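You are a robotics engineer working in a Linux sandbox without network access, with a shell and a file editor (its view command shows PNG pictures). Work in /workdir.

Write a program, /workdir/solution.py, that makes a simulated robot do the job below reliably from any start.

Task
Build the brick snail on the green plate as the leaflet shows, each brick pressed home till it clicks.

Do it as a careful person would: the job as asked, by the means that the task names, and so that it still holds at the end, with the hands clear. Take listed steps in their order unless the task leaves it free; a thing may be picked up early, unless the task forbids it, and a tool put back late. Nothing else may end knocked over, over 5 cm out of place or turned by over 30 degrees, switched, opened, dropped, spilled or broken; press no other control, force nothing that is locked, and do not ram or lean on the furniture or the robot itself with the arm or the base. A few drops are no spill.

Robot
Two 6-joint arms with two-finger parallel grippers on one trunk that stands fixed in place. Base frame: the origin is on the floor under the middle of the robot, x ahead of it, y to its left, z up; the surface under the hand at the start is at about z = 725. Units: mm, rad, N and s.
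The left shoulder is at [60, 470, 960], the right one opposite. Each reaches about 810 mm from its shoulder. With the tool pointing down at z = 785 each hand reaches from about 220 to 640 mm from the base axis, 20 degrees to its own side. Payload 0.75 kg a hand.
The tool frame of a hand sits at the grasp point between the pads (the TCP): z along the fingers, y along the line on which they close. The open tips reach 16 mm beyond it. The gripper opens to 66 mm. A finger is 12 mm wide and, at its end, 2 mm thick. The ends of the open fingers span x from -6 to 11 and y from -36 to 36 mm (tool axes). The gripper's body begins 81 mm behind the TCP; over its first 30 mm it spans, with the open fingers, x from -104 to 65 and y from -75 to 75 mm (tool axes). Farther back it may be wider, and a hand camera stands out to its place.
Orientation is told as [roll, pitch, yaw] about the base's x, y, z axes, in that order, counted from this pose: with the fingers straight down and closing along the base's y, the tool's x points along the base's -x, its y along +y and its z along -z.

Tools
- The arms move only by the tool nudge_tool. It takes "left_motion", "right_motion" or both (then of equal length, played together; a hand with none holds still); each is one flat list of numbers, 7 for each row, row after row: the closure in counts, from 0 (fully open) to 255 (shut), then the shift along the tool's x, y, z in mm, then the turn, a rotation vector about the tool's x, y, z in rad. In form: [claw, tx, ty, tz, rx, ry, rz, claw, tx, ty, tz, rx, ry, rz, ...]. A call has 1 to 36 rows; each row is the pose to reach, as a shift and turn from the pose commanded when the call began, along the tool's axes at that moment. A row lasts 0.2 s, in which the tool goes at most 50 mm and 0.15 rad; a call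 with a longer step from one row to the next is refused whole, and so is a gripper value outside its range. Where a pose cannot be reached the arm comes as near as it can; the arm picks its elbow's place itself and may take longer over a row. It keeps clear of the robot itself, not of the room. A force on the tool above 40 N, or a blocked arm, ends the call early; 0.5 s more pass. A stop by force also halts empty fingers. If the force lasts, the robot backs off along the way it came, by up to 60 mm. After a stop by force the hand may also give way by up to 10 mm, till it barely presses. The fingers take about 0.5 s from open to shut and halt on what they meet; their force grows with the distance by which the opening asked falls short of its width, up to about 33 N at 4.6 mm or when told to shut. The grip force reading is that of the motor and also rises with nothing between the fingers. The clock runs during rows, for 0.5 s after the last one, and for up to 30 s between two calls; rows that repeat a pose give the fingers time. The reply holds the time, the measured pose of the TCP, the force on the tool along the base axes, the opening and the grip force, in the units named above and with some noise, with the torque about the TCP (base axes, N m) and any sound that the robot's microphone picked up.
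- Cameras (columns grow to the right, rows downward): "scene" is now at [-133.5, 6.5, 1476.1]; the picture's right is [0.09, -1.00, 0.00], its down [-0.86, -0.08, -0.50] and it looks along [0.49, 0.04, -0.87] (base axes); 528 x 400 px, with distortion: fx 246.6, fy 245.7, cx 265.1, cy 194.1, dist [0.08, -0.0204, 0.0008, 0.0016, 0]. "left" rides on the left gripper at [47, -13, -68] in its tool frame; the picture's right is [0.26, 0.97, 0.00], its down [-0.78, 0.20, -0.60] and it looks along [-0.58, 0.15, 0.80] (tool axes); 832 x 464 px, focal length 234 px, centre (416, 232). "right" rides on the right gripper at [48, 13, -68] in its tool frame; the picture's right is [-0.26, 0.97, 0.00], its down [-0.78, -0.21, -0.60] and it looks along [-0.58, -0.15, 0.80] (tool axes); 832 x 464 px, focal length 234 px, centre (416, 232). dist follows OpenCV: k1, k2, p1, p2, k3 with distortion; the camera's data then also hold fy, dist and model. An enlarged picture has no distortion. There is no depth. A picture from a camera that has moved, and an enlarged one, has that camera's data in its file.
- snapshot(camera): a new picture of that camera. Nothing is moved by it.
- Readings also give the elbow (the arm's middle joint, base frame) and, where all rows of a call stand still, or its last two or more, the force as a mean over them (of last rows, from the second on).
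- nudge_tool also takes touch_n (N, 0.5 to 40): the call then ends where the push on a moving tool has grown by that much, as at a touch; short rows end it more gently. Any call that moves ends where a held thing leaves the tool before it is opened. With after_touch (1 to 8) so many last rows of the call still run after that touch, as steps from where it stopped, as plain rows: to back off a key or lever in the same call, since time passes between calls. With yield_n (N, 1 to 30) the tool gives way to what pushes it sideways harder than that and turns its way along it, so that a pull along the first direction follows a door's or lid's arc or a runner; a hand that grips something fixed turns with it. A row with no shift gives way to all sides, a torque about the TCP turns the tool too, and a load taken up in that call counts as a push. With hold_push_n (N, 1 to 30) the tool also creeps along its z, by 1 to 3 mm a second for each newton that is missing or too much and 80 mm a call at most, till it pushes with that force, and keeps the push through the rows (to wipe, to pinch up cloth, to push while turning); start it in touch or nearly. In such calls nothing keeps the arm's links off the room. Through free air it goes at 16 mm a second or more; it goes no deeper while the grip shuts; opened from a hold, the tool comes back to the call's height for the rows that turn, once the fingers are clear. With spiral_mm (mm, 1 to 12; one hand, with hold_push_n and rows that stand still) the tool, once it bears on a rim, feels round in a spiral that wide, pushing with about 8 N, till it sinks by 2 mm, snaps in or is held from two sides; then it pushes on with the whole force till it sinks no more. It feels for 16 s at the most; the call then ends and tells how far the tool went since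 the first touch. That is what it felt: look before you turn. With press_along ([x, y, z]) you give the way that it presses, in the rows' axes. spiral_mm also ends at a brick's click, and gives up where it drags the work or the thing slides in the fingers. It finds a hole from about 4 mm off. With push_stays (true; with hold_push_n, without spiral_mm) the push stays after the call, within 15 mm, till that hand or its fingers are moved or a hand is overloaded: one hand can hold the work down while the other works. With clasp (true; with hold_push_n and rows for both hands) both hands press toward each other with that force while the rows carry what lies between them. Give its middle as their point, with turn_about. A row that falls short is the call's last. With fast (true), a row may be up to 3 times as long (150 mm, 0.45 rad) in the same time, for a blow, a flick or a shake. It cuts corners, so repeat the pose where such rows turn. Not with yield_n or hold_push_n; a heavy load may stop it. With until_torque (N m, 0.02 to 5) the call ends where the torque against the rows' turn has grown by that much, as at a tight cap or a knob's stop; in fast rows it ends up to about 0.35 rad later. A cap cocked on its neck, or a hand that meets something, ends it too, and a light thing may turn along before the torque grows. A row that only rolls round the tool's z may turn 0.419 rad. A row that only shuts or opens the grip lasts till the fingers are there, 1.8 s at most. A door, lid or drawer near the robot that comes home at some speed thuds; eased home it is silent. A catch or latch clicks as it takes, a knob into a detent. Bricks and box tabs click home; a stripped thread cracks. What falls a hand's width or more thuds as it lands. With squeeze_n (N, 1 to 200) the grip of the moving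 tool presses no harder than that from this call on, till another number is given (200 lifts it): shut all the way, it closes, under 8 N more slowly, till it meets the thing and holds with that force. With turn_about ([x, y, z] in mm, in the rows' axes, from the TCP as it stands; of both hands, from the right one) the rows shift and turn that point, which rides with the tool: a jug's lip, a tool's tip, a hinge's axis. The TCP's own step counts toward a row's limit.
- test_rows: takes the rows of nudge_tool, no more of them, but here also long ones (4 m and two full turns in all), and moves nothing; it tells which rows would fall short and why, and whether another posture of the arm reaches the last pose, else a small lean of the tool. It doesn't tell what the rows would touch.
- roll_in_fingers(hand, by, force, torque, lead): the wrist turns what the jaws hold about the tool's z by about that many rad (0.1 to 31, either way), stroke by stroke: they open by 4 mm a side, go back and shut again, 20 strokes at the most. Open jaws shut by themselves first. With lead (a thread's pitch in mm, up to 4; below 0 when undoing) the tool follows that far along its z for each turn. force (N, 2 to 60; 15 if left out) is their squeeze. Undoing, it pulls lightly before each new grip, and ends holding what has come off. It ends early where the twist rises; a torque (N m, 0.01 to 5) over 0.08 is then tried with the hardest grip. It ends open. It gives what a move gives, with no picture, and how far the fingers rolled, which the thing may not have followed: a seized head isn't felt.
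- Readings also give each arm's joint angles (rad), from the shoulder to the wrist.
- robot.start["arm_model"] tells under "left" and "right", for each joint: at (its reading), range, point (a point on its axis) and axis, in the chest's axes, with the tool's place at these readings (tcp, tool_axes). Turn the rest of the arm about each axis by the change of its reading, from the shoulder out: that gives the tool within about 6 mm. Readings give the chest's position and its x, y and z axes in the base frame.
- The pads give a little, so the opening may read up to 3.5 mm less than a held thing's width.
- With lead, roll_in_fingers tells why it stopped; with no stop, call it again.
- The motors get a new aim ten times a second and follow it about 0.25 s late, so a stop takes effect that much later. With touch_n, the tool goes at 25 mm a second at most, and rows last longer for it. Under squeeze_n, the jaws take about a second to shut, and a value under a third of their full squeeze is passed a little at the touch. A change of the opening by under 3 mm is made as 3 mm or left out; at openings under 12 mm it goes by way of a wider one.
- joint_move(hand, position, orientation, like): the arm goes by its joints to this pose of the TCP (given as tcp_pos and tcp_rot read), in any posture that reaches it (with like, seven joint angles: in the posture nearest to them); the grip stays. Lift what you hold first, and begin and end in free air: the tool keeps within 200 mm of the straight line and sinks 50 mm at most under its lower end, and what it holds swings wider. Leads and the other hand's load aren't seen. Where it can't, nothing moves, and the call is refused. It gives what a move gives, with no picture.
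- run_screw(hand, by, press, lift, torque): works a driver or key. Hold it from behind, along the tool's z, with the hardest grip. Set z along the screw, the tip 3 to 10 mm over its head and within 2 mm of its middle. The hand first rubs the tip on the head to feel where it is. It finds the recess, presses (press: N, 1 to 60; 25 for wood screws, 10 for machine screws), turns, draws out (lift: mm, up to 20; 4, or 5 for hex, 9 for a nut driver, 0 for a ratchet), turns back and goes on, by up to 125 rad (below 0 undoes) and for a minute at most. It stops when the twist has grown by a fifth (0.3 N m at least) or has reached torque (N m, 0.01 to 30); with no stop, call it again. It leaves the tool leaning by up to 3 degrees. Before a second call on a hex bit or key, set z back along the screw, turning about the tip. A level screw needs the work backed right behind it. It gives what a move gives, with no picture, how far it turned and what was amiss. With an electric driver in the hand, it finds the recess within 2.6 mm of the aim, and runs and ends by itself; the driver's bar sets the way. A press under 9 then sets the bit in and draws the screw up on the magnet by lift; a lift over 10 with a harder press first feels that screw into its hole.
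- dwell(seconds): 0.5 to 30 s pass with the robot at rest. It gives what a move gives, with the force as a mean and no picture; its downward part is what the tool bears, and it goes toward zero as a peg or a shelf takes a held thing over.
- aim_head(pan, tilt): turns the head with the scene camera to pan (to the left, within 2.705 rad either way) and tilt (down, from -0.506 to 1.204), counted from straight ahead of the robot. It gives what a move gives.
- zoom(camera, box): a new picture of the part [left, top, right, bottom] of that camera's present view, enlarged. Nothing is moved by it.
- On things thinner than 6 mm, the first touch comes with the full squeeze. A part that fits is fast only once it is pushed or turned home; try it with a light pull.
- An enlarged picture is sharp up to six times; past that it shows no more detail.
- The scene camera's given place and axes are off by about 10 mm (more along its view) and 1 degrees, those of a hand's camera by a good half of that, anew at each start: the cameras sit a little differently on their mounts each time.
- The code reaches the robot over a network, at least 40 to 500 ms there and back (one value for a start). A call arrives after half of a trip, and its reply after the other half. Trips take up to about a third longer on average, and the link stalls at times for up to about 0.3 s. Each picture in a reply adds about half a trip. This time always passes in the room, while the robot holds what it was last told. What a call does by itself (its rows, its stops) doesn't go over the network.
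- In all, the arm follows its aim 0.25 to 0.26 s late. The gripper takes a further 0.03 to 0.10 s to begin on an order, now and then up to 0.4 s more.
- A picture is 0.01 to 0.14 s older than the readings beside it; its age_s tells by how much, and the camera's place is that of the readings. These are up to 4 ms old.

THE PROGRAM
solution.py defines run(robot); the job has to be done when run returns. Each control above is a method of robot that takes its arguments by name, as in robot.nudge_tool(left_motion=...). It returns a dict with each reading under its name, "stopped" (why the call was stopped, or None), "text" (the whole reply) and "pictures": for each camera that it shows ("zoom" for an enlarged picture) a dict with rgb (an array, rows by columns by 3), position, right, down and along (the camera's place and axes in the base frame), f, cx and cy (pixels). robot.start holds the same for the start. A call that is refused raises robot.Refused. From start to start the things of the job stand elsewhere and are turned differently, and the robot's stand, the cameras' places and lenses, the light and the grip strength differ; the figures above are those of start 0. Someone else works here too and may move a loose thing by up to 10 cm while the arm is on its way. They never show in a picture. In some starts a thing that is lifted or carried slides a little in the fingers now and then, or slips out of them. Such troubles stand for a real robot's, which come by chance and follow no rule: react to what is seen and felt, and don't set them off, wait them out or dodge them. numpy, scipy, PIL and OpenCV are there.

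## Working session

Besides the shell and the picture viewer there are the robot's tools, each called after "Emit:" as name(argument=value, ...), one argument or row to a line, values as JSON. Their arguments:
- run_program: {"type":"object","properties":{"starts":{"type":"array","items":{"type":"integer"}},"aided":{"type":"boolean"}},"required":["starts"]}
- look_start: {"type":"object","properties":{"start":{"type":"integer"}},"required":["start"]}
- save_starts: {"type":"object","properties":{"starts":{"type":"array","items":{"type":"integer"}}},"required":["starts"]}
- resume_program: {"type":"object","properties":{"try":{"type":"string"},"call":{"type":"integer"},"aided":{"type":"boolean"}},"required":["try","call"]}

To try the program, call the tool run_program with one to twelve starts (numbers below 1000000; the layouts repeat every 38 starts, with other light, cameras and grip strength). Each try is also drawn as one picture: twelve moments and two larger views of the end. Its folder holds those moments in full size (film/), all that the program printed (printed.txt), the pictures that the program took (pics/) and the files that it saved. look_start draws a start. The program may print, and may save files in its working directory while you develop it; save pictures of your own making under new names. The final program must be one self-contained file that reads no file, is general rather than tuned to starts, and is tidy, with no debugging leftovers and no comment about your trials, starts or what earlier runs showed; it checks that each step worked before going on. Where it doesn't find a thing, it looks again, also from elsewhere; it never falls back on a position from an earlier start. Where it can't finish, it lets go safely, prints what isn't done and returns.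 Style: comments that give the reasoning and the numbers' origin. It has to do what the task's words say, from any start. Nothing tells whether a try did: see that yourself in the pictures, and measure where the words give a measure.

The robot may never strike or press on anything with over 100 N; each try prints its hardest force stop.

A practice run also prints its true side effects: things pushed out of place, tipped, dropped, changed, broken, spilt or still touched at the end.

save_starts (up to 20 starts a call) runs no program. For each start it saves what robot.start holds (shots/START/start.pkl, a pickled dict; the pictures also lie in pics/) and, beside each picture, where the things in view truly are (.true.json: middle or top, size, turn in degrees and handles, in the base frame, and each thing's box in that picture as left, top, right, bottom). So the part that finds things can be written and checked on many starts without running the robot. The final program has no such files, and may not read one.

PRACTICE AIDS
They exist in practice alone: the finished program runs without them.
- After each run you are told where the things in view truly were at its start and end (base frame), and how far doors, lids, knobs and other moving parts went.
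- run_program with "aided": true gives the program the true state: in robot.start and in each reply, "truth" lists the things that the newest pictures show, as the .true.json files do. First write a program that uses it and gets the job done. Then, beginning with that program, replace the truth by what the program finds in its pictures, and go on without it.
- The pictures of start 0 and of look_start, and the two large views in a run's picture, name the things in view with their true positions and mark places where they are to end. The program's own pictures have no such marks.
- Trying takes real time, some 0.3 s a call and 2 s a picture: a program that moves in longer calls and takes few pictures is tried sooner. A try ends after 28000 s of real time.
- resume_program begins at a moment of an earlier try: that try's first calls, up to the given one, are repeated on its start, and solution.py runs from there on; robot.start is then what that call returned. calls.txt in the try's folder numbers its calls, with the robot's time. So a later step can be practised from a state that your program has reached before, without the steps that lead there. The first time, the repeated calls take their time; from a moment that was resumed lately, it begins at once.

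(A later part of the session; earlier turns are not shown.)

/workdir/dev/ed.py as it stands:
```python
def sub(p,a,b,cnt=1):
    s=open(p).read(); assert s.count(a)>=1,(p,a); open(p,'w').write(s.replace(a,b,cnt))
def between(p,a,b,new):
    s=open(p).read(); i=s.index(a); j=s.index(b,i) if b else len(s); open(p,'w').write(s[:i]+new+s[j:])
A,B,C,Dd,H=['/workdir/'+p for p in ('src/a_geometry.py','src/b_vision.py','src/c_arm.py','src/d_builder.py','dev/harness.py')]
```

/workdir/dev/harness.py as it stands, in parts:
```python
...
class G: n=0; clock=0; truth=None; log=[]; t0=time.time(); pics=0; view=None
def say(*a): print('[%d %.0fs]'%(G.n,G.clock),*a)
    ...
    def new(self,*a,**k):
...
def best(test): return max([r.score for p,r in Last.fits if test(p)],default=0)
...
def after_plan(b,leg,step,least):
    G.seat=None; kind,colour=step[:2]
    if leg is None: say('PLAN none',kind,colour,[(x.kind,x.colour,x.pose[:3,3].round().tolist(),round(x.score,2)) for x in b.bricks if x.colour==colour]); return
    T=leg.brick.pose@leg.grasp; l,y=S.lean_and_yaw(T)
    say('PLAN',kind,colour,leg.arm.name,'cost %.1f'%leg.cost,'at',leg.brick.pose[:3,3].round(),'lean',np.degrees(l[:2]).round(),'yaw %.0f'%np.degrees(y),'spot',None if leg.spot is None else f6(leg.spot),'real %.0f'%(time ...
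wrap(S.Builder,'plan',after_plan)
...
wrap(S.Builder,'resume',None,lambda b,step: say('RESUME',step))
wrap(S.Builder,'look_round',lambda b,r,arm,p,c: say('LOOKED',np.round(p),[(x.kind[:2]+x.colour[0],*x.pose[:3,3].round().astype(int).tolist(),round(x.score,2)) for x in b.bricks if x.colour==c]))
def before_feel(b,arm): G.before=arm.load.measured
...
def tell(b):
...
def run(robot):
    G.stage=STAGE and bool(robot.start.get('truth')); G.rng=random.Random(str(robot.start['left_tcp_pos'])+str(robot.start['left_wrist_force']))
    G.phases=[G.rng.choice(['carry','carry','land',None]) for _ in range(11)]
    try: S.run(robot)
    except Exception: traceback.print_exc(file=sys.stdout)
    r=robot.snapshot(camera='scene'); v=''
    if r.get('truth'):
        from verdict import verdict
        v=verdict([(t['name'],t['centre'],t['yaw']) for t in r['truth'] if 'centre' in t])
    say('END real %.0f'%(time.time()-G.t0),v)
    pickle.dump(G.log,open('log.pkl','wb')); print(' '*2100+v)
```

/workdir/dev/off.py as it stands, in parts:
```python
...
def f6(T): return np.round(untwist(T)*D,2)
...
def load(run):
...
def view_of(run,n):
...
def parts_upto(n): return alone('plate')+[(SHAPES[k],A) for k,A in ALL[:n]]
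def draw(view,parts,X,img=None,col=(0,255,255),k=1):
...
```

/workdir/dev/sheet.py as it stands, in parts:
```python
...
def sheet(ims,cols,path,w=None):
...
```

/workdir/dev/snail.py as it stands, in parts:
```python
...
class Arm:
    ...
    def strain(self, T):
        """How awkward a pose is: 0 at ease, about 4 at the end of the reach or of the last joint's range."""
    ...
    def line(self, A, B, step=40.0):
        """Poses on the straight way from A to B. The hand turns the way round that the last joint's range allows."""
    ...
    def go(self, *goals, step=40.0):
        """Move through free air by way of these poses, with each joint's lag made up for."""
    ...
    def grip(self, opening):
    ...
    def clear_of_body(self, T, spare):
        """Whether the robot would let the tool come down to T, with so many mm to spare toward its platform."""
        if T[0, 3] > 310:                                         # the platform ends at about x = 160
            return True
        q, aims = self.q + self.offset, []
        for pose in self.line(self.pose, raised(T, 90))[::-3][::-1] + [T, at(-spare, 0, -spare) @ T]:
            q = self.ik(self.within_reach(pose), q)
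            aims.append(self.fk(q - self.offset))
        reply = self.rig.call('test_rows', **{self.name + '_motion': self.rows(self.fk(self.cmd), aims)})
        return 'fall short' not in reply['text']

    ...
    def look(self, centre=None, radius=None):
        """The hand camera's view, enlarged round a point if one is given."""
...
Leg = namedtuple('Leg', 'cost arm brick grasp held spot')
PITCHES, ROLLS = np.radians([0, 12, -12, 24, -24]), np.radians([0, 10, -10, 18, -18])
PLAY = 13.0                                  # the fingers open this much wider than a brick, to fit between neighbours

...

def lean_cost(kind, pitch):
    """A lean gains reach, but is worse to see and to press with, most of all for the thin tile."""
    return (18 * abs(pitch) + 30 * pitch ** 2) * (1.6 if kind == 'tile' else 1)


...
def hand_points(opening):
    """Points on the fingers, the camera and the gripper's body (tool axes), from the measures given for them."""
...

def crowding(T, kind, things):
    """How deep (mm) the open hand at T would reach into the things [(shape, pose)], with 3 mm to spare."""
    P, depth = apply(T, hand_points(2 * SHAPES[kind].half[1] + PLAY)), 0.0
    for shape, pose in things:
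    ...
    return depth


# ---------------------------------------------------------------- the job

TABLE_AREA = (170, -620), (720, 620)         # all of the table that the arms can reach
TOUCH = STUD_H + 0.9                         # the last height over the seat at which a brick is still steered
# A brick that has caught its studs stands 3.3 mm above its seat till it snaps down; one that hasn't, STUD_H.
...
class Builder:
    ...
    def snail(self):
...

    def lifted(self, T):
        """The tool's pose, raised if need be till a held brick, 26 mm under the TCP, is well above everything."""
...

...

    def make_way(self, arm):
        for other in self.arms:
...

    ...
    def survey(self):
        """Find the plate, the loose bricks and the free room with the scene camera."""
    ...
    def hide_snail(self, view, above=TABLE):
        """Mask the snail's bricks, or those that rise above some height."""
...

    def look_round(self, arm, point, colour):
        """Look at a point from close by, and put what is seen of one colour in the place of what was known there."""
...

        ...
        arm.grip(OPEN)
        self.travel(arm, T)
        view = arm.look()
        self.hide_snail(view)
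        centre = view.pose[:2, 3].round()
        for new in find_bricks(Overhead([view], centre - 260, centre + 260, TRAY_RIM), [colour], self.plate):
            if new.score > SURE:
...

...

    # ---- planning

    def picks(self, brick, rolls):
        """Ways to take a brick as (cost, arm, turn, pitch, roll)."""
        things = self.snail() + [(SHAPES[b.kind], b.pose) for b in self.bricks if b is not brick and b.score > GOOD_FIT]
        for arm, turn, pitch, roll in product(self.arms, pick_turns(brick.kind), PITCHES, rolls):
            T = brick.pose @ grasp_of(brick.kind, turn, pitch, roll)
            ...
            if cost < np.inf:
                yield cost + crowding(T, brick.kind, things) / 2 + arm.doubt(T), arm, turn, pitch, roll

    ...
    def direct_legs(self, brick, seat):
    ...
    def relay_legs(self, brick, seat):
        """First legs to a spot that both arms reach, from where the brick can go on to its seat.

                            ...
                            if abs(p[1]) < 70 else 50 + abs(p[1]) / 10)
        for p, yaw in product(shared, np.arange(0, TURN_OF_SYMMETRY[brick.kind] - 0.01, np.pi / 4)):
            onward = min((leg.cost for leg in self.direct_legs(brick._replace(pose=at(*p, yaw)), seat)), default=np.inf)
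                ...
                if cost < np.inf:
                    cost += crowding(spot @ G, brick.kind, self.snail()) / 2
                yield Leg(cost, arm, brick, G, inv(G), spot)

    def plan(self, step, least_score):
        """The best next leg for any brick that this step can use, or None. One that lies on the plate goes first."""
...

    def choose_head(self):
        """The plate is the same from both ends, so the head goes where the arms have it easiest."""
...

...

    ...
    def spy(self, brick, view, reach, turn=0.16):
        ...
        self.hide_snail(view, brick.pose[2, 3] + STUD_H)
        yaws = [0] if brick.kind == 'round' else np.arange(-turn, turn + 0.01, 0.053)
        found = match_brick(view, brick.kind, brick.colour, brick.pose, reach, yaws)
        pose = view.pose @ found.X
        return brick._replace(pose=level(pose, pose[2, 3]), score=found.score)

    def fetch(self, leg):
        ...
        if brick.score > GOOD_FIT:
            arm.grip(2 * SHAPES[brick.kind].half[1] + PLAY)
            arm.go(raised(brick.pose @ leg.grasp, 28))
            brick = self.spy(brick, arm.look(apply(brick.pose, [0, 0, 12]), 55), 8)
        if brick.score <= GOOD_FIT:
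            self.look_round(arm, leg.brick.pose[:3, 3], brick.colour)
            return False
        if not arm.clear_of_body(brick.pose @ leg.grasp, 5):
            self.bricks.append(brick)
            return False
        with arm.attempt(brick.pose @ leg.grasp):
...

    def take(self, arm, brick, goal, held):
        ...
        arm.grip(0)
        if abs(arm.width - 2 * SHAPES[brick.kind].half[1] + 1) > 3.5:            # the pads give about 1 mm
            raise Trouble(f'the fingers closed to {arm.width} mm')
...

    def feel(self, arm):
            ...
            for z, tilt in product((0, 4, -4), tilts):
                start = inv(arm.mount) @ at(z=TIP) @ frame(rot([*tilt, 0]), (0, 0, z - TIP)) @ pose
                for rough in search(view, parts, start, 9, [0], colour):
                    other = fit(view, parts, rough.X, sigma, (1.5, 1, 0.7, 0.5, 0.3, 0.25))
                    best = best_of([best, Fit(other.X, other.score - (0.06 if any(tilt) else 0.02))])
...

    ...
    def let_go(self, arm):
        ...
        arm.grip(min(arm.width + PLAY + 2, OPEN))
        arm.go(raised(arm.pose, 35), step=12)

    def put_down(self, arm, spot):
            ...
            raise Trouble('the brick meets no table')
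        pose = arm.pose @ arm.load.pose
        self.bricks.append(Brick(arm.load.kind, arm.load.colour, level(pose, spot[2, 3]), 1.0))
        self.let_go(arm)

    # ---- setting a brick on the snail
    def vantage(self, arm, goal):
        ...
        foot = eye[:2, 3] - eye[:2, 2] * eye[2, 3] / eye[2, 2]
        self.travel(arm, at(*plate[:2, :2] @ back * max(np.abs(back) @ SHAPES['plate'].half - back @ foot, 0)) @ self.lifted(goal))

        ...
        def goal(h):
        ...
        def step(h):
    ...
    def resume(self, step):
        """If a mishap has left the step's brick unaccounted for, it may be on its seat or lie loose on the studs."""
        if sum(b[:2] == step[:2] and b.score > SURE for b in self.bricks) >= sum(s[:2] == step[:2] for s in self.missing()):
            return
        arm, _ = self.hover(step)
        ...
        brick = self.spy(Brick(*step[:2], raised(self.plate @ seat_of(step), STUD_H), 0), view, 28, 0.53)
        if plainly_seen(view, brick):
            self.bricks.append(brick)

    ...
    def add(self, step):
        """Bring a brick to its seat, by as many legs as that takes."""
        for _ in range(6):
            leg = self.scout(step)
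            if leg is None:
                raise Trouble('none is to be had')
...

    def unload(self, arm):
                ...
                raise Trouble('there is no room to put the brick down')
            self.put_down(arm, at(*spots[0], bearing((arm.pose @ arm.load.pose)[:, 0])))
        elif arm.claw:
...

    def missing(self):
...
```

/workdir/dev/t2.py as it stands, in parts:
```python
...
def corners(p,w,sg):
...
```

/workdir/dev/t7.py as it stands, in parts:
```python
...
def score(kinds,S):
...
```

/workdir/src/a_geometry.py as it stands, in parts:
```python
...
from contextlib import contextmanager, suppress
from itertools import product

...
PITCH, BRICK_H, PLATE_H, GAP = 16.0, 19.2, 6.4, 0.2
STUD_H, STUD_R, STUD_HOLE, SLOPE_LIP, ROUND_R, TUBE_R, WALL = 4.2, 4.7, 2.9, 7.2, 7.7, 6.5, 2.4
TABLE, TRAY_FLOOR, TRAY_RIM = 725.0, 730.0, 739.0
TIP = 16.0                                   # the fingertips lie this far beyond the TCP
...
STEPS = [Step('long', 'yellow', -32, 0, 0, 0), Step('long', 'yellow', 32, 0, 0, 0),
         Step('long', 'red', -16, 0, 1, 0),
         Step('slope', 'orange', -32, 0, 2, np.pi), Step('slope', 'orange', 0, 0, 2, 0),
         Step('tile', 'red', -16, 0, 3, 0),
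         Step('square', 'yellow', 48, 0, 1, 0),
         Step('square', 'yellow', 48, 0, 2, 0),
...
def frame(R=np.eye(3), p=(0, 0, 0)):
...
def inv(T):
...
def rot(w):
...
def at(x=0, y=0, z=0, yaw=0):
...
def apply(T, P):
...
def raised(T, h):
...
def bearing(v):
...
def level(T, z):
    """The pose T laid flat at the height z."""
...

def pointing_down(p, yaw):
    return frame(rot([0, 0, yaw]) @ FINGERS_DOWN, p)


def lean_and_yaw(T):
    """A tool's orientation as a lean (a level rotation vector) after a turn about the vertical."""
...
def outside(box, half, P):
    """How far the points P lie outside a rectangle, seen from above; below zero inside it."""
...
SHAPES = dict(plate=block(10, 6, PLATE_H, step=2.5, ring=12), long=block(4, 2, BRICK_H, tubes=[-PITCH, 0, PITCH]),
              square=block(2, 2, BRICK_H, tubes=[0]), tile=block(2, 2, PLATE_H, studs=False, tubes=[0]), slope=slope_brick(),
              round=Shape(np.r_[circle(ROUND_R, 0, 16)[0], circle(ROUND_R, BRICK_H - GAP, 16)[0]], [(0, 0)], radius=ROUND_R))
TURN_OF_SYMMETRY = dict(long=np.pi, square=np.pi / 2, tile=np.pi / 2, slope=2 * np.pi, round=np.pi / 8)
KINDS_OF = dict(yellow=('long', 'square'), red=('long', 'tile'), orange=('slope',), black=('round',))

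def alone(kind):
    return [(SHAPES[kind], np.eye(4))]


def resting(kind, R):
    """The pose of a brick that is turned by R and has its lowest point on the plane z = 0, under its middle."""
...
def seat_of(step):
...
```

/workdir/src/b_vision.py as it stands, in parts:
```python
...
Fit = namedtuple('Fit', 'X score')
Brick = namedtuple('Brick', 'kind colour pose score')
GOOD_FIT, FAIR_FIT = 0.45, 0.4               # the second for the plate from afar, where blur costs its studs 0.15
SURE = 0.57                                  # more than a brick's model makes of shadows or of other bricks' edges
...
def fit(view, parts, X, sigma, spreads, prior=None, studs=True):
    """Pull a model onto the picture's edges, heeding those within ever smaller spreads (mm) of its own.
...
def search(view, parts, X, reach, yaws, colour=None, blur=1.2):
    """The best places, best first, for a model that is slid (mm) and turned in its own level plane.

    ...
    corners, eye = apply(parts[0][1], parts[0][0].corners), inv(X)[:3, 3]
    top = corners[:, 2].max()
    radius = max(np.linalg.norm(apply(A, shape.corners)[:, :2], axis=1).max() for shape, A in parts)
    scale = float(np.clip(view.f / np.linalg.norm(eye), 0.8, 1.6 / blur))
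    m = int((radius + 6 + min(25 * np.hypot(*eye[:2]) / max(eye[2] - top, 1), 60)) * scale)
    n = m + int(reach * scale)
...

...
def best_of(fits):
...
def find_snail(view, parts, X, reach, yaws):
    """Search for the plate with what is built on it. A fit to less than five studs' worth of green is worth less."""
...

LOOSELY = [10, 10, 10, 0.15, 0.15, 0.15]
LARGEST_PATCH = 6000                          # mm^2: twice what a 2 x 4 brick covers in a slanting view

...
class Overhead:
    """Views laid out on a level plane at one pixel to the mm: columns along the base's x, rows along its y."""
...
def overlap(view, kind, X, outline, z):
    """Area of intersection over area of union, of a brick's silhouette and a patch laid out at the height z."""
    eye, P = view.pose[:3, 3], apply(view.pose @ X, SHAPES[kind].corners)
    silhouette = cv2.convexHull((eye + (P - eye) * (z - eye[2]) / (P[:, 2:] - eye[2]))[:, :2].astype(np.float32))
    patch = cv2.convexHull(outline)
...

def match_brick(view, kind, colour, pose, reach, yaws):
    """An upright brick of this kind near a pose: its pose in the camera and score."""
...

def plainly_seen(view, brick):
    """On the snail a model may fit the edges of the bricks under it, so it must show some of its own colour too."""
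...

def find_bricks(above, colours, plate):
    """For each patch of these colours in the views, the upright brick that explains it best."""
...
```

```bash
cd /workdir/dev && cat > e24.py <<'E'
from ed import *
sub(A,'''def pointing_down(p, yaw):''','''def tilt_of(T):
    return np.arccos(np.clip(T[2, 2], -1, 1))


def upright(T):
    return tilt_of(T) < 0.14                 # a brick with one end on a tray's rim leans by more, 0.2 rad


def pointing_down(p, yaw):''')
sub(B,"    top = corners[:, 2].max()\n","    top = corners[:, 2].max()\n    if eye[2] < top + 10:\n        return []\n")
sub(B,"min(25 * np.hypot(*eye[:2]) / max(eye[2] - top, 1), 60)","min(25 * np.hypot(*eye[:2]) / (eye[2] - top), 60)")
sub(B,"apply(view.pose @ X, SHAPES[kind].corners)\n    silhouette","apply(view.pose @ X, SHAPES[kind].hull)\n    silhouette")
between(B,"def match_brick(","def plainly_seen(",'''def search_brick(view, kind, colour, pose, reach, yaws):
    """The two best poses in the camera for a brick that is slid on the level and turned about the vertical."""
    place = at(*pose[:3, 3])
    A = inv(place) @ pose
    return [Fit(f.X @ A, f.score) for f in search(view, [(SHAPES[kind], A)], inv(view.pose) @ place, reach, yaws, colour)[:2]]


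def match_brick(view, kind, colour, pose, reach, yaws):
    """A brick of this kind near a pose: its pose in the camera and score."""
    sigma = [8, 8, 4, 0.02, 0.02, 0.1] if upright(pose) else LOOSELY
    return best_of(fit(view, alone(kind), rough.X, sigma, (1.5, 1, 0.7, 0.5, 0.3, 0.25))
                   for rough in search_brick(view, kind, colour, pose, reach, yaws))


def match_fallen(view, kind, colour, place):
    """The likeliest fits for a brick that leans or has fallen over. It is sought at eight tilts toward each side."""
    tilts = product(np.arange(0, TURN_OF_SYMMETRY[kind] - 0.01, np.pi / 2), np.arange(1, 9) * np.pi / 8)
    poses = [place @ resting(kind, rot([tilt, 0, 0]) @ rot([0, 0, side])) for side, tilt in tilts]
    rough = [f for pose in poses for f in search_brick(view, kind, colour, pose, 35, np.arange(48) * np.pi / 24)]
    return [fit(view, alone(kind), f.X, LOOSELY, (2.5, 2, 1.5, 1, 0.7, 0.5, 0.3, 0.25))
            for f in sorted(rough, key=lambda f: -f.score)[:12]]


def seen_at(view, X):
    """A brick's pose in the base frame. One that stands upright is known to be level."""
    pose = view.pose @ X
    return level(pose, pose[2, 3]) if upright(pose) else pose


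''')
sub(B,"LOOSELY = [10, 10, 10, 0.15, 0.15, 0.15]\n","LOOSELY = [10, 10, 10, 0.15, 0.15, 0.15]      # sigma for a brick that may lie at any tilt\n")
between(B,"def find_bricks(",None,'''def find_bricks(above, colours, plate, close_to=None):
    """For each patch of these colours in the views, the brick that explains it best.

    Close to the point that a hand has come to look at, that may also be one that doesn't stand upright."""
    printed = [cv2.convexHull(o) for o in above.patches('green', 500, np.inf)       # the leaflet's pictures
               if outside(plate, SHAPES['plate'].half, [*o.mean(0), TABLE]) > 30]
    found = []
    for colour in colours:
        for outline in above.patches(colour, 100, 900 if colour == 'black' else LARGEST_PATCH):
            centre = outline.mean(0)
            if any(cv2.pointPolygonTest(hull, centre.tolist(), True) > -3 for hull in printed):
                continue
            view, place, fits = above.view_of(centre), at(*centre, (TABLE + TRAY_FLOOR) / 2), []
            for kind in KINDS_OF[colour]:
                yaws = [0] if kind == 'round' else np.arange(0, TURN_OF_SYMMETRY[kind], np.pi / 24)
                fits.append((kind, match_brick(view, kind, colour, place, 22, yaws), 0))
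            if close_to is not None and np.linalg.norm(centre - close_to) < 60 and max(f.score for _, f, _ in fits) < 0.62:
                fits += [(kind, f, 0.05) for kind in KINDS_OF[colour] for f in match_fallen(view, kind, colour, place)]
            guesses = [Brick(kind, colour, seen_at(view, f.X), (f.score - doubt + overlap(view, kind, f.X, outline, above.z)) / 2)
                       for kind, f, doubt in fits if f.score > 0]
            found += sorted(guesses, key=lambda b: b.score)[-1:]
    return found
''')

sub(C,'''        if T[0, 3] > 310:                                         # the platform ends at about x = 160
''','''        if T[0, 3] > 310 and T[2, 2] < -0.9:                      # the platform ends at about x = 160
''')

sub(Dd,'''def lean_cost(kind, pitch):''','''def grasps_of_fallen(brick):
    """Poses of the tool in a brick's frame that close on two faces which stand about plumb, with the tips midway."""
    middle, up = [-8 * (brick.kind == 'slope'), 0, SHAPES[brick.kind].top / 2], brick.pose[2, :3]
    axes = np.eye(3)[int(brick.kind in ('long', 'slope')):]      # one is too long, the other has no front to speak of
    for across, pitch in product([*axes, *-axes], STEEP_PITCHES):
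        down = across * (across @ up) - up
        if np.linalg.norm(down) > 0.85:
            down /= np.linalg.norm(down)
            yield frame(np.c_[np.cross(across, down), across, down] @ rot([0, pitch, 0]), middle) @ at(z=-TIP)


def width_of(kind, grasp):
    return np.ptp(SHAPES[kind].hull[:, np.abs(grasp[:3, 1]).argmax()])


def lean_cost(kind, pitch):''')
sub(Dd,'''PLAY = 13.0 ''','''STEEP_PITCHES, STEEP_ROLL = np.radians([0, 20, -20, 40, -40]), np.radians(43)        # the gripper's body nears the table
PLAY = 13.0 ''')
between(Dd,"def crowding(","# ---------------------------------------------------------------- the job",'''def crowding(T, width, things):
    """How deep (mm) the hand at T, open for this width, would reach into the things [(shape, pose)], or its body
    into a tray's rim, with 3 mm to spare."""
    P = apply(T, hand_points(width + PLAY))
    depth = max(3 + TRAY_RIM - P[16:, 2].min(), 0)
    for shape, pose in things:
        if np.linalg.norm(pose[:2, 3] - T[:2, 3]) < 180:
            under = pose[2, 3] + shape.top + STUD_H - P[:, 2]
            depth = max(depth, 3 + np.minimum(under, -outside(pose, shape.half, P)).max())
    return depth


''')
between(Dd,"    def lifted(self, T):","    def make_way(",'''    def lifted(self, arm, T):
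        """The tool's pose, raised if need be till a held brick, as a rule 26 mm under the TCP, is well above everything."""
        top = max(TRAY_FLOOR + BRICK_H, *(TABLE + A[2, 3] + shape.top for shape, A in self.parts))
        lowest = apply(T @ arm.load.pose, SHAPES[arm.load.kind].hull)[:, 2].min() if arm.load else np.inf
        return raised(T, max(top + 24 - min(lowest, T[2, 3] - 26), 0))

    def travel(self, arm, goal, climb=True):
        """Straight up, across above the loose bricks and the snail, and straight down to the goal."""
        self.make_way(arm)
        start = self.lifted(arm, arm.pose)
        arm.go(*[start, *(self.lifted(arm, T) for T in arm.line(start, goal))] * int(climb), goal)

''')
sub(Dd,"@ self.lifted(goal))","@ self.lifted(arm, goal))")
between(Dd,"        for new in find_bricks(Overhead([view]","    # ---- planning",'''        for brick in find_bricks(Overhead([view], centre - 260, centre + 260, TRAY_RIM), [colour], self.plate, point[:2]):
            if brick.score > SURE:
                self.enter(brick)

    def enter(self, new):
        """Note a brick in the place of what was known of its colour there."""
        self.bricks = [new] + [b for b in self.bricks if b.colour != new.colour
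                               or np.linalg.norm((b.pose - new.pose)[:2, 3]) > 1.7 * SHAPES[new.kind].half[1]]

    def accounted_for(self, step):
        """Whether as many bricks of this step's sort are known as the snail still needs."""
        return sum(b[:2] == step[:2] and b.score > SURE for b in self.bricks) >= sum(s[:2] == step[:2] for s in self.missing())

    def scout(self, step):
        """Look for the bricks of a step's sort: with the scene camera, then with the hands at each patch of their colour,
        the doubtful ones first, and at last all over the table, of which the platform hides a strip from above."""
        if not self.accounted_for(step):
            self.survey()
        patches = sorted((b for b in self.bricks if b.colour == step.colour), key=lambda b: -b.score)
        doubtful, sure = ([b.pose[:2, 3] for b in patches if (b.score > SURE) == is_sure][:5] for is_sure in (False, True))
        for place in [*doubtful, self.plate[:2, 3], *sure, *product((230, 480), range(-400, 401, 200))]:
            if not self.accounted_for(step):
                self.look_round(None, np.r_[place, TRAY_FLOOR], step.colour)

''')
sub(Dd,'''        things = self.snail() + [(SHAPES[b.kind], b.pose) for b in self.bricks if b is not brick and b.score > GOOD_FIT]
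''','''        things, width = self.things_but(brick), 2 * SHAPES[brick.kind].half[1]
''')
sub(Dd,"    def picks(self, brick, rolls):",'''    def things_but(self, brick):
        return self.snail() + [(SHAPES[b.kind], b.pose) for b in self.bricks if b is not brick and b.score > GOOD_FIT]

    def picks(self, brick, rolls):''')
sub(Dd,"crowding(T, brick.kind, things)","crowding(T, width, things)")
sub(Dd,"crowding(spot @ G, brick.kind, self.snail())","crowding(spot @ G, width_of(brick.kind, G), self.snail())")
between(Dd,"    def plan(self, step, least_score):","    def choose_head(",'''    def righting_legs(self, brick):
        """Legs that turn a fallen brick toward upright: the hand takes it leaning one way and lets go leaning another.

        That turns it by up to 80 degrees, from where it tips on to its next face, so one on its back needs two legs."""
        things, leans = self.things_but(brick), [(0, pitch) for pitch in STEEP_PITCHES] + [(STEEP_ROLL, 0), (-STEEP_ROLL, 0)]

        def cost(arm, T, G):
            own = arm.strain(T) + arm.doubt(T) + 10 * (1 + T[2, 2])
            return own if own == np.inf else own + crowding(T, width_of(brick.kind, G), things)

        for arm in self.arms:
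            spots = self.spots(brick.kind, lambda p: np.linalg.norm(p[:2] - [400, arm.shoulder[1] / 2]) / 20)
            for G in grasps_of_fallen(brick):
                taking = cost(arm, brick.pose @ G, G)
                for p, yaw, lean in product(spots if taking < np.inf else (), np.arange(8) * np.pi / 4, leans):
                    spot = at(*p) @ resting(brick.kind, pointing_down(p, yaw)[:3, :3] @ rot([*lean, 0]) @ G[:3, :3].T)
                    if tilt_of(spot) < max(tilt_of(brick.pose) + 0.1, 0.3):
                        yield Leg(taking + cost(arm, spot @ G, G) + 40 * tilt_of(spot), arm, brick, G, inv(G), spot)

    def plan(self, step, least_score):
        """The best next leg for any brick that this step can use, or None. One that has fallen goes first."""
        bricks, seat, legs = [b for b in self.bricks if b[:2] == step[:2] and b.score > least_score], seat_of(step), []
        fallen = [b for b in bricks if not upright(b.pose) or outside(self.plate, SHAPES['plate'].half, b.pose[:3, 3]) < 0]
        for b in fallen or bricks:
            legs += [*self.direct_legs(b, seat), *self.relay_legs(b, seat)] if upright(b.pose) else self.righting_legs(b)
        tested = {}

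        def clear(arm, T):
            key = arm.name, T.round(1).tobytes()
            if key not in tested:
                self.make_way(arm)
                tested[key] = len(tested) < 80 and arm.clear_of_body(T, 10)
            return tested[key]

        for leg in sorted((leg for leg in legs if leg.cost < np.inf), key=lambda leg: leg.cost):
            if clear(leg.arm, leg.brick.pose @ leg.grasp) and (upright(leg.brick.pose) or clear(leg.arm, leg.spot @ leg.grasp)):
                return leg
        return None

''')
sub(Dd,'''        yaws = [0] if brick.kind == 'round' else np.arange(-turn, turn + 0.01, 0.053)
        found = match_brick(view, brick.kind, brick.colour, brick.pose, reach, yaws)
        pose = view.pose @ found.X
        return brick._replace(pose=level(pose, pose[2, 3]), score=found.score)
''','''        yaws = [0] if brick.kind == 'round' and upright(brick.pose) else np.arange(-turn, turn + 0.01, 0.053)
        found = match_brick(view, brick.kind, brick.colour, brick.pose, reach, yaws)
        return brick._replace(pose=seen_at(view, found.X), score=found.score)
''')
sub(Dd,'''            arm.grip(2 * SHAPES[brick.kind].half[1] + PLAY)
''','''            arm.grip(width_of(brick.kind, leg.grasp) + PLAY)
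''')
sub(Dd,'''        if brick.score <= GOOD_FIT:
''','''        if brick.score <= (GOOD_FIT if brick.kind == 'round' else SURE):       # an underside fits a top by 0.5
''')
sub(Dd,'''            self.bricks.append(brick)
            return False''','''            self.enter(brick)
            return False''')
sub(Dd,"abs(arm.width - 2 * SHAPES[brick.kind].half[1] + 1)","abs(arm.width - width_of(brick.kind, inv(held)) + 1)")
sub(Dd,'''                start = inv(arm.mount) @ at(z=TIP) @ frame(rot([*tilt, 0]), (0, 0, z - TIP)) @ pose
                for rough in search(view, parts, start, 9, [0], colour):
''','''                start = arm.pose @ at(z=TIP) @ frame(rot([*tilt, 0]), (0, 0, z - TIP)) @ pose
                for rough in search_brick(view, kind, colour, start, 9, [0]):
''')
sub(Dd,"        arm.go(raised(arm.pose, 35), step=12)\n","        arm.go(arm.pose @ at(z=-35), step=12)\n")
sub(Dd,'''        pose = arm.pose @ arm.load.pose
        self.bricks.append(Brick(arm.load.kind, arm.load.colour, level(pose, spot[2, 3]), 1.0))
        self.let_go(arm)
''','''        brick = Brick(arm.load.kind, arm.load.colour, level(arm.pose @ arm.load.pose, spot[2, 3]), 1.0)
        self.let_go(arm)
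        if tilt_of(spot) < 0.4:
            self.enter(brick)
        else:                                                    # it tips over by itself
            self.look_round(arm, np.r_[spot[:2, 3], TRAY_FLOOR], brick.colour)
''')
sub(Dd,'''        if sum(b[:2] == step[:2] and b.score > SURE for b in self.bricks) >= sum(s[:2] == step[:2] for s in self.missing()):
''','''        if self.accounted_for(step):
''')
sub(Dd,'''        if plainly_seen(view, brick):
            self.bricks.append(brick)''','''        if plainly_seen(view, brick):
            self.enter(brick)''')
sub(Dd,'''        for _ in range(6):
            leg = self.scout(step)
''','''        for _ in range(10):
            self.scout(step)
            leg = self.plan(step, SURE) or self.plan(step, GOOD_FIT)
''')
sub(Dd,"self.put_down(arm, at(*spots[0], bearing((arm.pose @ arm.load.pose)[:, 0])))","self.put_down(arm, at(*spots[0]) @ resting(arm.load.kind, (arm.pose @ arm.load.pose)[:3, :3]))")
sub(H,"*x.pose[:3,3].round().astype(int).tolist(),round(x.score,2)) for x in b.bricks if x.colour==c]))","*x.pose[:3,3].round().astype(int).tolist(),round(x.score,2),'tilt %.0f'%np.degrees(S.tilt_of(x.pose))) for x in b.bricks if x.colour==c]) or tell(b))")
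sub(H,"'spot',None if leg.spot is None else f6(leg.spot),","'spot',None if leg.spot is None else (leg.spot[:3,3].round(),'tilt %.0f > %.0f'%(np.degrees(S.tilt_of(leg.brick.pose)),np.degrees(S.tilt_of(leg.spot))),np.degrees(S.lean_and_yaw(leg.spot@leg.grasp)[0][:2]).round()),")
E
python3 e24.py; sh mk.sh; python3 names.py
cat > t35.py <<'E'
from off import *
import time
cases=[('017_start0',461,'orange',(390,325)),('017_start0',648,'orange',(420,150)),('017_start2',221,'yellow',(690,210)),('017_start2',423,'yellow',(690,210)),('017_start4',254,'yellow',(425,145)),('017_start6',47,'yellow',(415,140)),('017_start8',301,'yellow',(405,150)),('017_start12',338,'yellow',(410,200)),('017_start14',178,'yellow',(240,150))]
ims=[]
for run,n,col,px in cases:
    v,e=view_of(run,n)
    ray=v.pose[:3,:3]@np.r_[(np.array(px)-v.centre)/v.f,1]; p=v.pose[:3,3]+ray*(739-v.pose[2,3])/ray[2]
    L=load(run); pl=[x for x in L if x['control']=='sight' and x['n']<=n]; pl=pl[-1] if pl else [x for x in L if x['control']=='sight'][0]
    nb={'017_start0':4,'017_start2':1,'017_start4':0,'017_start6':0,'017_start8':1,'017_start12':1,'017_start14':1}[run]
    f=find_snail(v,parts_upto(nb),inv(v.pose)@level(pl['plate'],TABLE),130,np.radians(np.arange(-44,45,4))); plate=v.pose@f.X if f.score>.4 else pl['plate']
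    v.blockers=v.blockers+[(s,inv(v.pose)@plate@A,1.5) for s,A in parts_upto(nb)[1:]]
    c=v.pose[:2,3].round(); t=time.time()
    img=v.rgb.copy()
    for b in find_bricks(Overhead([v],c-260,c+260,TRAY_RIM),[col],plate,p[:2]):
        print(run,n,b.kind,'%.2f'%b.score,'tilt %.0f'%np.degrees(tilt_of(b.pose)),apply(b.pose,[0,0,11.7]).round(),'%.1fs'%(time.time()-t))
        draw(v,alone(b.kind),inv(v.pose)@b.pose,img,(0,255,255) if b.score>SURE else (255,0,255))
    ims.append(img)
sheet(ims,3,'/workdir/pics/show.png',1800)
E
python3 t35.py
```

```text
undefined side in top
longest line 149 lines 1633
017_start0 461 slope 0.67 tilt 169 [ 404. -137.  745.] 11.7s
017_start0 648 slope 0.71 tilt 171 [ 403. -138.  741.] 10.5s
017_start2 221 long 0.67 tilt 90 [410. 163. 740.] 13.1s
017_start2 221 long 0.18 tilt 0 [452. 136. 735.] 13.1s
017_start2 423 long 0.51 tilt 86 [408. 158. 748.] 16.9s
017_start2 423 square 0.23 tilt 0 [460. 144. 739.] 16.9s
017_start4 254 long 0.49 tilt 0 [404. 321. 742.] 0.4s
017_start6 47 long 0.63 tilt 176 [ 374. -167.  736.] 12.5s
017_start6 47 square 0.58 tilt 0 [ 334. -386.  740.] 12.5s
017_start8 301 long 0.75 tilt 22 [ 339. -132.  742.] 13.9s
017_start8 301 square 0.46 tilt 0 [384.  93. 739.] 13.9s
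017_start12 338 long 0.61 tilt 156 [430. -98. 757.] 12.6s
017_start14 178 square 0.73 tilt 21 [416.  73. 742.] 11.9s
```

View /workdir/pics/show.png

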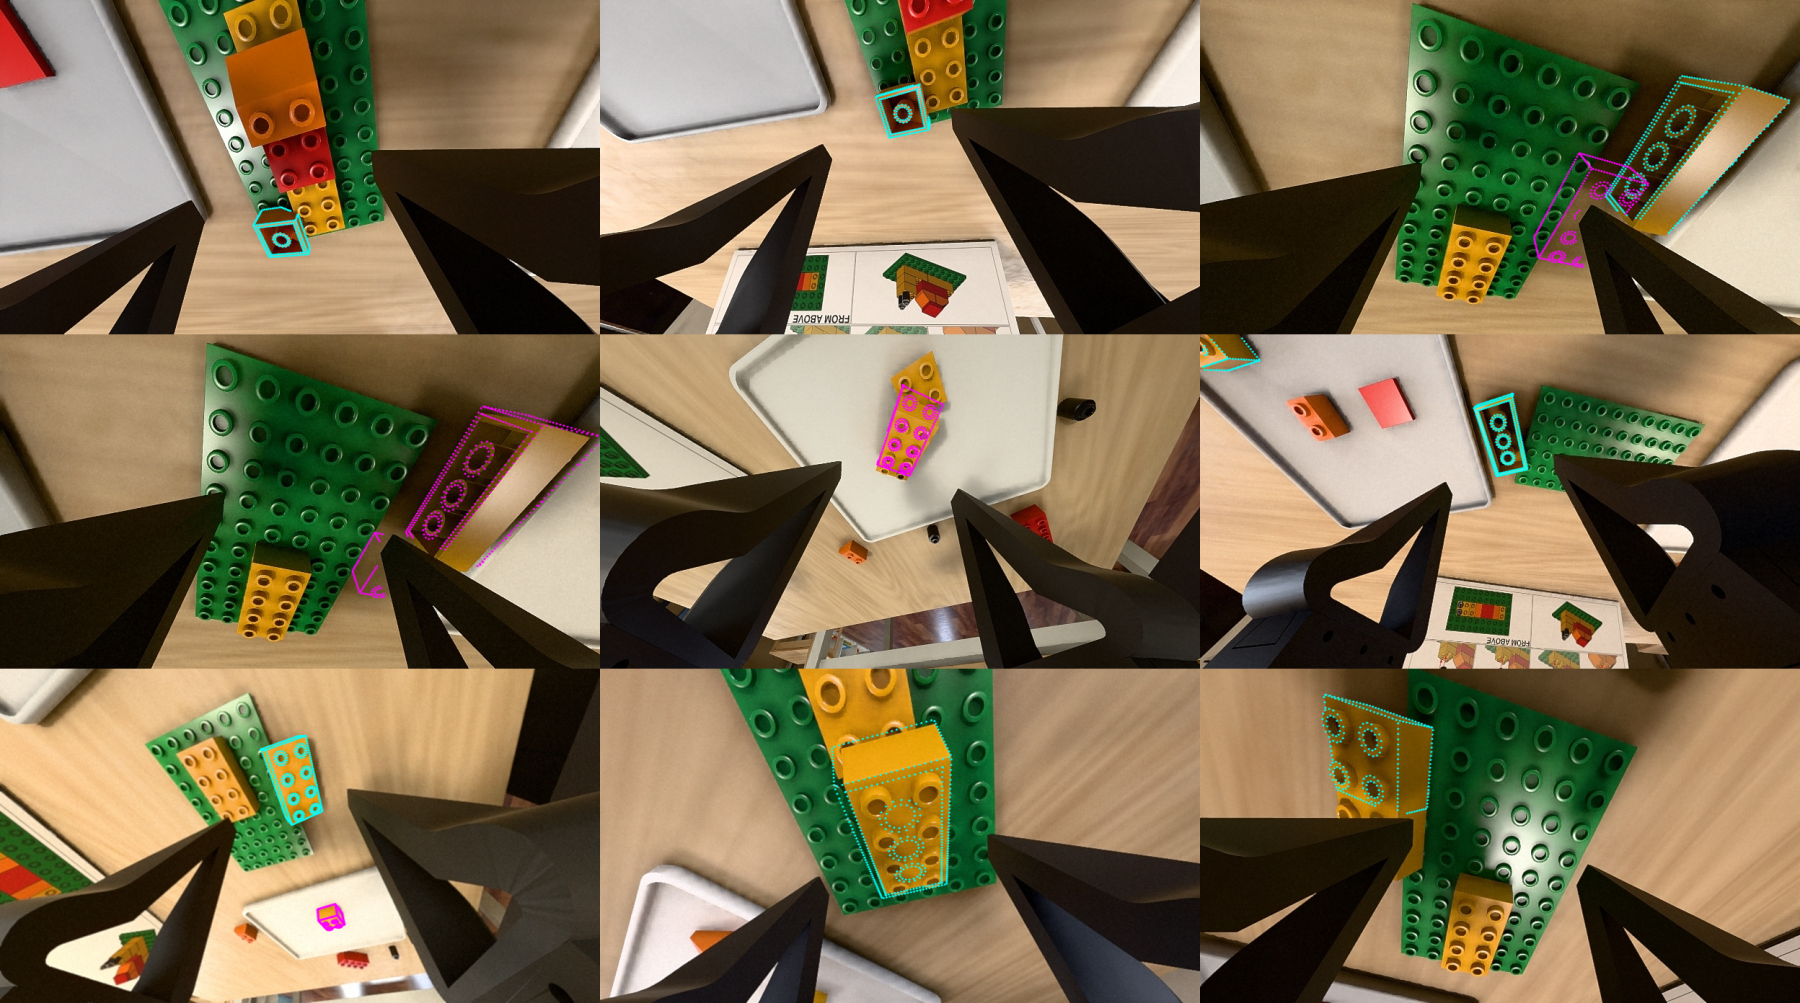

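```bash
cd /workdir/dev && cat > e25.py <<'E'
from ed import *
between(B,"def find_bricks(",None,'''def explain(above, outline, colour, fallen):
    """The brick that explains a patch best, if any. If no upright one does so well, it may be a fallen one of that kind."""
    place, view = at(*outline.mean(0), (TABLE + TRAY_FLOOR) / 2), above.view_of(outline.mean(0))

    def guess(kind, f):
        return Brick(kind, colour, seen_at(view, f.X), (f.score + overlap(view, kind, f.X, outline, above.z)) / 2 if f.score else 0)

    best = best_of(guess(kind, match_brick(view, kind, colour, place, 22, turns_of(kind, np.pi / 24))) for kind in KINDS_OF[colour])
    if fallen and best.score < 0.72:             # close by, an upright brick scores 0.75 or more
        with view.unmasked():
            fits = match_fallen(view, fallen, colour, place)
        best = best_of([best] + [guess(fallen, f._replace(score=f.score - 0.05)) for f in fits if f.score])
    return [best] * (best.score > 0)


def find_bricks(above, colours, plate, fallen=None, near=(0, 0)):
    """The bricks of these colours in the views. Near one point, a fallen one of some kind is looked for too."""
    printed = [cv2.convexHull(o) for o in above.patches('green', 500, np.inf)       # the leaflet's pictures
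               if outside(plate, SHAPES['plate'].half, [*o.mean(0), TABLE]) > 30]
    found = []
    for colour in colours:
        for outline in above.patches(colour, 100, 900 if colour == 'black' else LARGEST_PATCH):
            centre = outline.mean(0)
            if all(cv2.pointPolygonTest(hull, centre.tolist(), True) < -3 for hull in printed):
                found += explain(above, outline, colour, np.linalg.norm(centre - near) < 60 and fallen)
    return found
''')
sub(B,'''        with view.unmasked():
            fits = match_fallen(view, fallen, colour, place)
''','''        fits = match_fallen(view, fallen, colour, place)
''')
sub(B,'''    poses = [place @ resting(kind, rot([tilt, 0, 0]) @ rot([0, 0, side])) for side, tilt in tilts]
''','''    poses = [place @ resting(kind, rot([tilt, 0, 0]) @ rot([0, 0, side])) for side, tilt in tilts]
    view = copy(view)
    view.blockers = view.blockers[:2]            # only the fingers: it may lie on the snail
''')
sub(A,"from itertools import product","from copy import copy\nfrom itertools import product")
sub(B,"product(np.arange(0, TURN_OF_SYMMETRY[kind] - 0.01, np.pi / 2), np.arange","product(turns_of(kind, np.pi / 2), np.arange")
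sub(A,'''def alone(kind):''','''def turns_of(kind, step):
    """The turns about its own axis, so far apart, in which a brick looks different."""
    return np.arange(0, 0.01 if kind == 'round' else TURN_OF_SYMMETRY[kind] - 0.01, step)


def alone(kind):''')
sub(Dd,"np.arange(0, TURN_OF_SYMMETRY[brick.kind] - 0.01, np.pi / 4)","turns_of(brick.kind, np.pi / 4)")
sub(Dd,'''    def look_round(self, arm, point, colour):''','''    def look_round(self, arm, point, kind, colour):''')
sub(Dd,"[colour], self.plate, point[:2])","[colour], self.plate, kind, point[:2])")
sub(Dd,"np.r_[place, TRAY_FLOOR], step.colour)","np.r_[place, TRAY_FLOOR], step.kind, step.colour)")
sub(Dd,"leg.brick.pose[:3, 3], brick.colour)","leg.brick.pose[:3, 3], brick.kind, brick.colour)")
sub(Dd,"TRAY_FLOOR], brick.colour)","TRAY_FLOOR], brick.kind, brick.colour)")
sub(H,"lambda b,r,arm,p,c: say('LOOKED'","lambda b,r,arm,p,k,c: say('LOOKED'")
E
python3 e25.py; sh mk.sh; python3 names.py; sed -i "s/\[col\],plate,p\[:2\])/[col],plate,dict(orange='slope',yellow='long')[col],p[:2])/" t35.py; python3 t35.py; grep -h LOOKED ../runs/01[5-8]*/printed.txt | grep -v "\[\]" | cut -c1-220 | head -30
```

```text
undefined side in top
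longest line 149 lines 1644
017_start0 461 slope 0.67 tilt 169 [ 404. -137.  745.] 15.8s
017_start0 648 slope 0.71 tilt 169 [ 401. -138.  744.] 13.0s
017_start2 221 long 0.67 tilt 90 [410. 163. 740.] 13.5s
017_start2 221 long 0.18 tilt 0 [452. 136. 735.] 13.5s
017_start2 423 long 0.51 tilt 86 [408. 158. 748.] 13.2s
017_start2 423 square 0.23 tilt 0 [460. 144. 739.] 13.3s
017_start4 254 long 0.71 tilt 22 [410. 326. 750.] 7.7s
017_start6 47 long 0.63 tilt 176 [ 374. -167.  736.] 8.8s
017_start6 47 square 0.58 tilt 0 [ 334. -386.  740.] 8.8s
017_start8 301 long 0.75 tilt 22 [ 339. -132.  742.] 7.9s
017_start8 301 square 0.46 tilt 0 [384.  93. 739.] 7.9s
017_start12 338 long 0.80 tilt 23 [427. -97. 755.] 9.8s
017_start14 178 long 0.65 tilt 68 [420.  84. 752.] 8.4s
[130 162s] LOOKED [ 320. -127.  729.] [('loy', 234, -304, 727, 0.47), ('sqy', 338, 114, 725, 0.77), ('sqy', 244, -384, 728, 0.7)]
[132 165s] LOOKED [ 234. -304.  730.] [('sqy', 229, -381, 730, 0.85), ('loy', 220, -301, 730, 0.85), ('sqy', 338, 114, 725, 0.77)]
[464 544s] LOOKED [ 408. -138.  730.] [('slo', 408, -138, 728, 0.48), ('slo', 703, -113, 729, 0.42)]
[466 548s] LOOKED [ 703. -113.  730.] [('slo', 408, -138, 728, 0.48), ('slo', 703, -113, 729, 0.42)]
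[468 551s] LOOKED [ 342. -124.  730.] [('slo', 408, -138, 728, 0.48), ('slo', 703, -113, 729, 0.42)]
[470 555s] LOOKED [ 230. -400.  730.] [('slo', 408, -138, 728, 0.48), ('slo', 703, -113, 729, 0.42)]
[472 557s] LOOKED [ 230. -200.  730.] [('slo', 408, -138, 728, 0.48), ('slo', 703, -113, 729, 0.42)]
[474 560s] LOOKED [230.   0. 730.] [('slo', 408, -138, 728, 0.48), ('slo', 703, -113, 729, 0.42)]
[479 574s] LOOKED [230. 200. 730.] [('slo', 408, -138, 728, 0.48), ('slo', 703, -113, 729, 0.42)]
[481 576s] LOOKED [230. 400. 730.] [('slo', 408, -138, 728, 0.48), ('slo', 703, -113, 729, 0.42)]
[484 584s] LOOKED [ 480. -400.  730.] [('slo', 408, -138, 728, 0.48), ('slo', 703, -113, 729, 0.42)]
[486 586s] LOOKED [ 480. -200.  730.] [('slo', 408, -138, 728, 0.48), ('slo', 703, -113, 729, 0.42)]
[488 589s] LOOKED [480.   0. 730.] [('slo', 408, -138, 728, 0.48), ('slo', 703, -113, 729, 0.42)]
[491 595s] LOOKED [480. 200. 730.] [('slo', 408, -138, 728, 0.48), ('slo', 703, -113, 729, 0.42)]
[493 598s] LOOKED [480. 400. 730.] [('slo', 408, -138, 728, 0.48), ('slo', 703, -113, 729, 0.42)]
[498 606s] LOOKED [ 408. -138.  728.] [('slo', 703, -113, 729, 0.42)]
[500 610s] LOOKED [ 703. -113.  730.] [('slo', 703, -113, 729, 0.42)]
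[502 613s] LOOKED [ 342. -124.  730.] [('slo', 703, -113, 729, 0.42)]
[504 617s] LOOKED [ 230. -400.  730.] [('slo', 703, -113, 729, 0.42)]
[506 620s] LOOKED [ 230. -200.  730.] [('slo', 703, -113, 729, 0.42)]
[508 622s] LOOKED [230.   0. 730.] [('slo', 703, -113, 729, 0.42)]
[513 636s] LOOKED [230. 200. 730.] [('slo', 703, -113, 729, 0.42)]
[515 638s] LOOKED [230. 400. 730.] [('slo', 703, -113, 729, 0.42)]
[518 646s] LOOKED [ 480. -400.  730.] [('slo', 703, -113, 729, 0.42)]
[520 648s] LOOKED [ 480. -200.  730.] [('slo', 703, -113, 729, 0.42)]
[522 651s] LOOKED [480.   0. 730.] [('slo', 703, -113, 729, 0.42)]
[525 657s] LOOKED [480. 200. 730.] [('slo', 703, -113, 729, 0.42)]
[527 660s] LOOKED [480. 400. 730.] [('slo', 703, -113, 729, 0.42)]
[540 680s] LOOKED [ 408. -139.  730.] [('slo', 408, -139, 728, 0.48), ('slo', 699, -109, 728, 0.39)]
[542 684s] LOOKED [ 699. -109.  730.] [('slo', 408, -139, 728, 0.48), ('slo', 699, -109, 728, 0.39)]
```

```bash
cd /workdir/dev && cat > e26.py <<'E'
from ed import *
sub(Dd,'''        self.travel(arm, T)
        view = arm.look()
        self.hide_snail(view)
''','''        self.travel(arm, at(min(LEAFLET - 110 - T[0, 3], 0)) @ T)                # the gripper's body stands out by 104 mm
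        view = arm.look()
        self.hide_snail(view)
''')
sub(Dd,"TOUCH = STUD_H + 0.9 ","LEAFLET = 650.0                              # it stands on the table beyond this x\nTOUCH = STUD_H + 0.9 ")
sub(H,"G.phases=[G.rng.choice(['carry','carry','land',None]) for _ in range(11)]","G.phases=[G.rng.choice(['carry','carry','carry','land',None,None,None,None]) for _ in range(11)]")
E
python3 e26.py; sh mk.sh; python3 names.py; cat > t36.py <<'E'
# offline planner test
from off import *
import time,pickle,glob
st=pickle.load(open(sorted(glob.glob('/workdir/shots/*/start.pkl'))[0],'rb'))
class R:
    start=st; Refused=Exception
b=Builder(R()); b.plate=at(380,0,725,0.3)
b.room={TABLE:np.full((1240,550),100.)}
b.make_way=lambda arm:None
for a in b.arms: a.clear_of_body=lambda T,s:True
for kind,col,Rr in [('long','yellow',rot([np.pi,0,0])),('long','yellow',rot([np.pi/2,0,0])),('long','yellow',rot([0,np.pi/2,0])),('long','yellow',rot([.38,0,0])),('slope','orange',rot([np.pi/2,0,0])),('slope','orange',rot([0,-np.pi/2,0])),('tile','red',rot([np.pi,0,0])),('round','black',rot([np.pi/2,0,0])),('square','yellow',rot([np.pi,0,0]))]:
  for p in ((450,150,725),(300,-100,725)):
    b.bricks=[Brick(kind,col,at(*p,1.0)@resting(kind,Rr),0.8)]
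    t=time.time(); step=[s for s in STEPS if s[:2]==(kind,col)][0]; leg=b.plan(step,SURE)
    print(kind,'%.0f -> %.0f'%(np.degrees(tilt_of(b.bricks[0].pose)),np.degrees(tilt_of(leg.spot))),leg.arm.name,'cost %.1f'%leg.cost,[ (np.degrees(lean_and_yaw(T)[0][:2]).round(),round(np.degrees(lean_and_yaw(T)[1]))) for T in (leg.brick.pose@leg.grasp,leg.spot@leg.grasp)],leg.spot[:3,3].round(),'%.1fs'%(time.time()-t))
E
python3 t36.py
```

```text
undefined side in top
longest line 149 lines 1645
long 180 -> 100 left cost 74.5 [(array([-34.,  22.]), -123), (array([ 0., 40.]), 0)] [404. 240. 760.] 0.5s
long 180 -> 100 right cost 74.5 [(array([ 34., -22.]), 57), (array([ 0., 40.]), 0)] [ 404. -240.  760.] 0.5s
long 90 -> 47 left cost 35.5 [(array([-0., -0.]), -123), (array([43., -0.]), 0)] [395. 233. 737.] 0.5s
long 90 -> 47 right cost 35.5 [(array([-0., -0.]), 57), (array([-43.,  -0.]), 0)] [ 395. -233.  737.] 0.4s
long 90 -> 10 left cost 11.7 [(array([-34.,  22.]), 57), (array([  0., -40.]), 0)] [393. 240. 731.] 0.4s
long 90 -> 10 left cost 11.9 [(array([-34.,  22.]), 57), (array([  0., -40.]), 0)] [393. 240. 731.] 1.1s
long 22 -> 0 left cost 3.9 [(array([12., 18.]), 57), (array([ 0., -0.]), 0)] [395. 240. 725.] 0.3s
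long 22 -> 0 right cost 0.7 [(array([12., 18.]), 57), (array([ 0., -0.]), 0)] [ 395. -240.  725.] 0.2s
slope 90 -> 47 left cost 35.5 [(array([-0., -0.]), -123), (array([43., -0.]), 0)] [395. 233. 737.] 0.6s
slope 90 -> 47 right cost 35.5 [(array([-0., -0.]), 57), (array([-43.,  -0.]), 0)] [ 395. -233.  737.] 0.5s
slope 90 -> 10 left cost 12.1 [(array([ 34., -22.]), 57), (array([ 0., 40.]), 0)] [397. 240. 728.] 0.6s
slope 90 -> 10 right cost 12.1 [(array([ 34., -22.]), 57), (array([ 0., 40.]), 0)] [ 397. -240.  728.] 1.1s
tile 180 -> 100 left cost 79.5 [(array([-22., -34.]), -33), (array([ 0., 40.]), 0)] [398. 240. 742.] 0.8s
tile 180 -> 100 left cost 79.5 [(array([-22., -34.]), -33), (array([ 0., 40.]), 0)] [398. 240. 742.] 1.3s
round 90 -> 30 left cost 26.2 [(array([11., 17.]), -33), (array([  0., -40.]), 0)] [390. 240. 729.] 0.7s
round 90 -> 10 right cost 12.3 [(array([22., 34.]), 147), (array([ 0., 40.]), 0)] [ 397. -240.  726.] 1.2s
square 180 -> 100 left cost 74.5 [(array([-22., -34.]), -33), (array([ 0., 40.]), 0)] [404. 240. 744.] 0.9s
square 180 -> 100 left cost 74.5 [(array([-22., -34.]), -33), (array([ 0., 40.]), 0)] [404. 240. 744.] 1.4s
```

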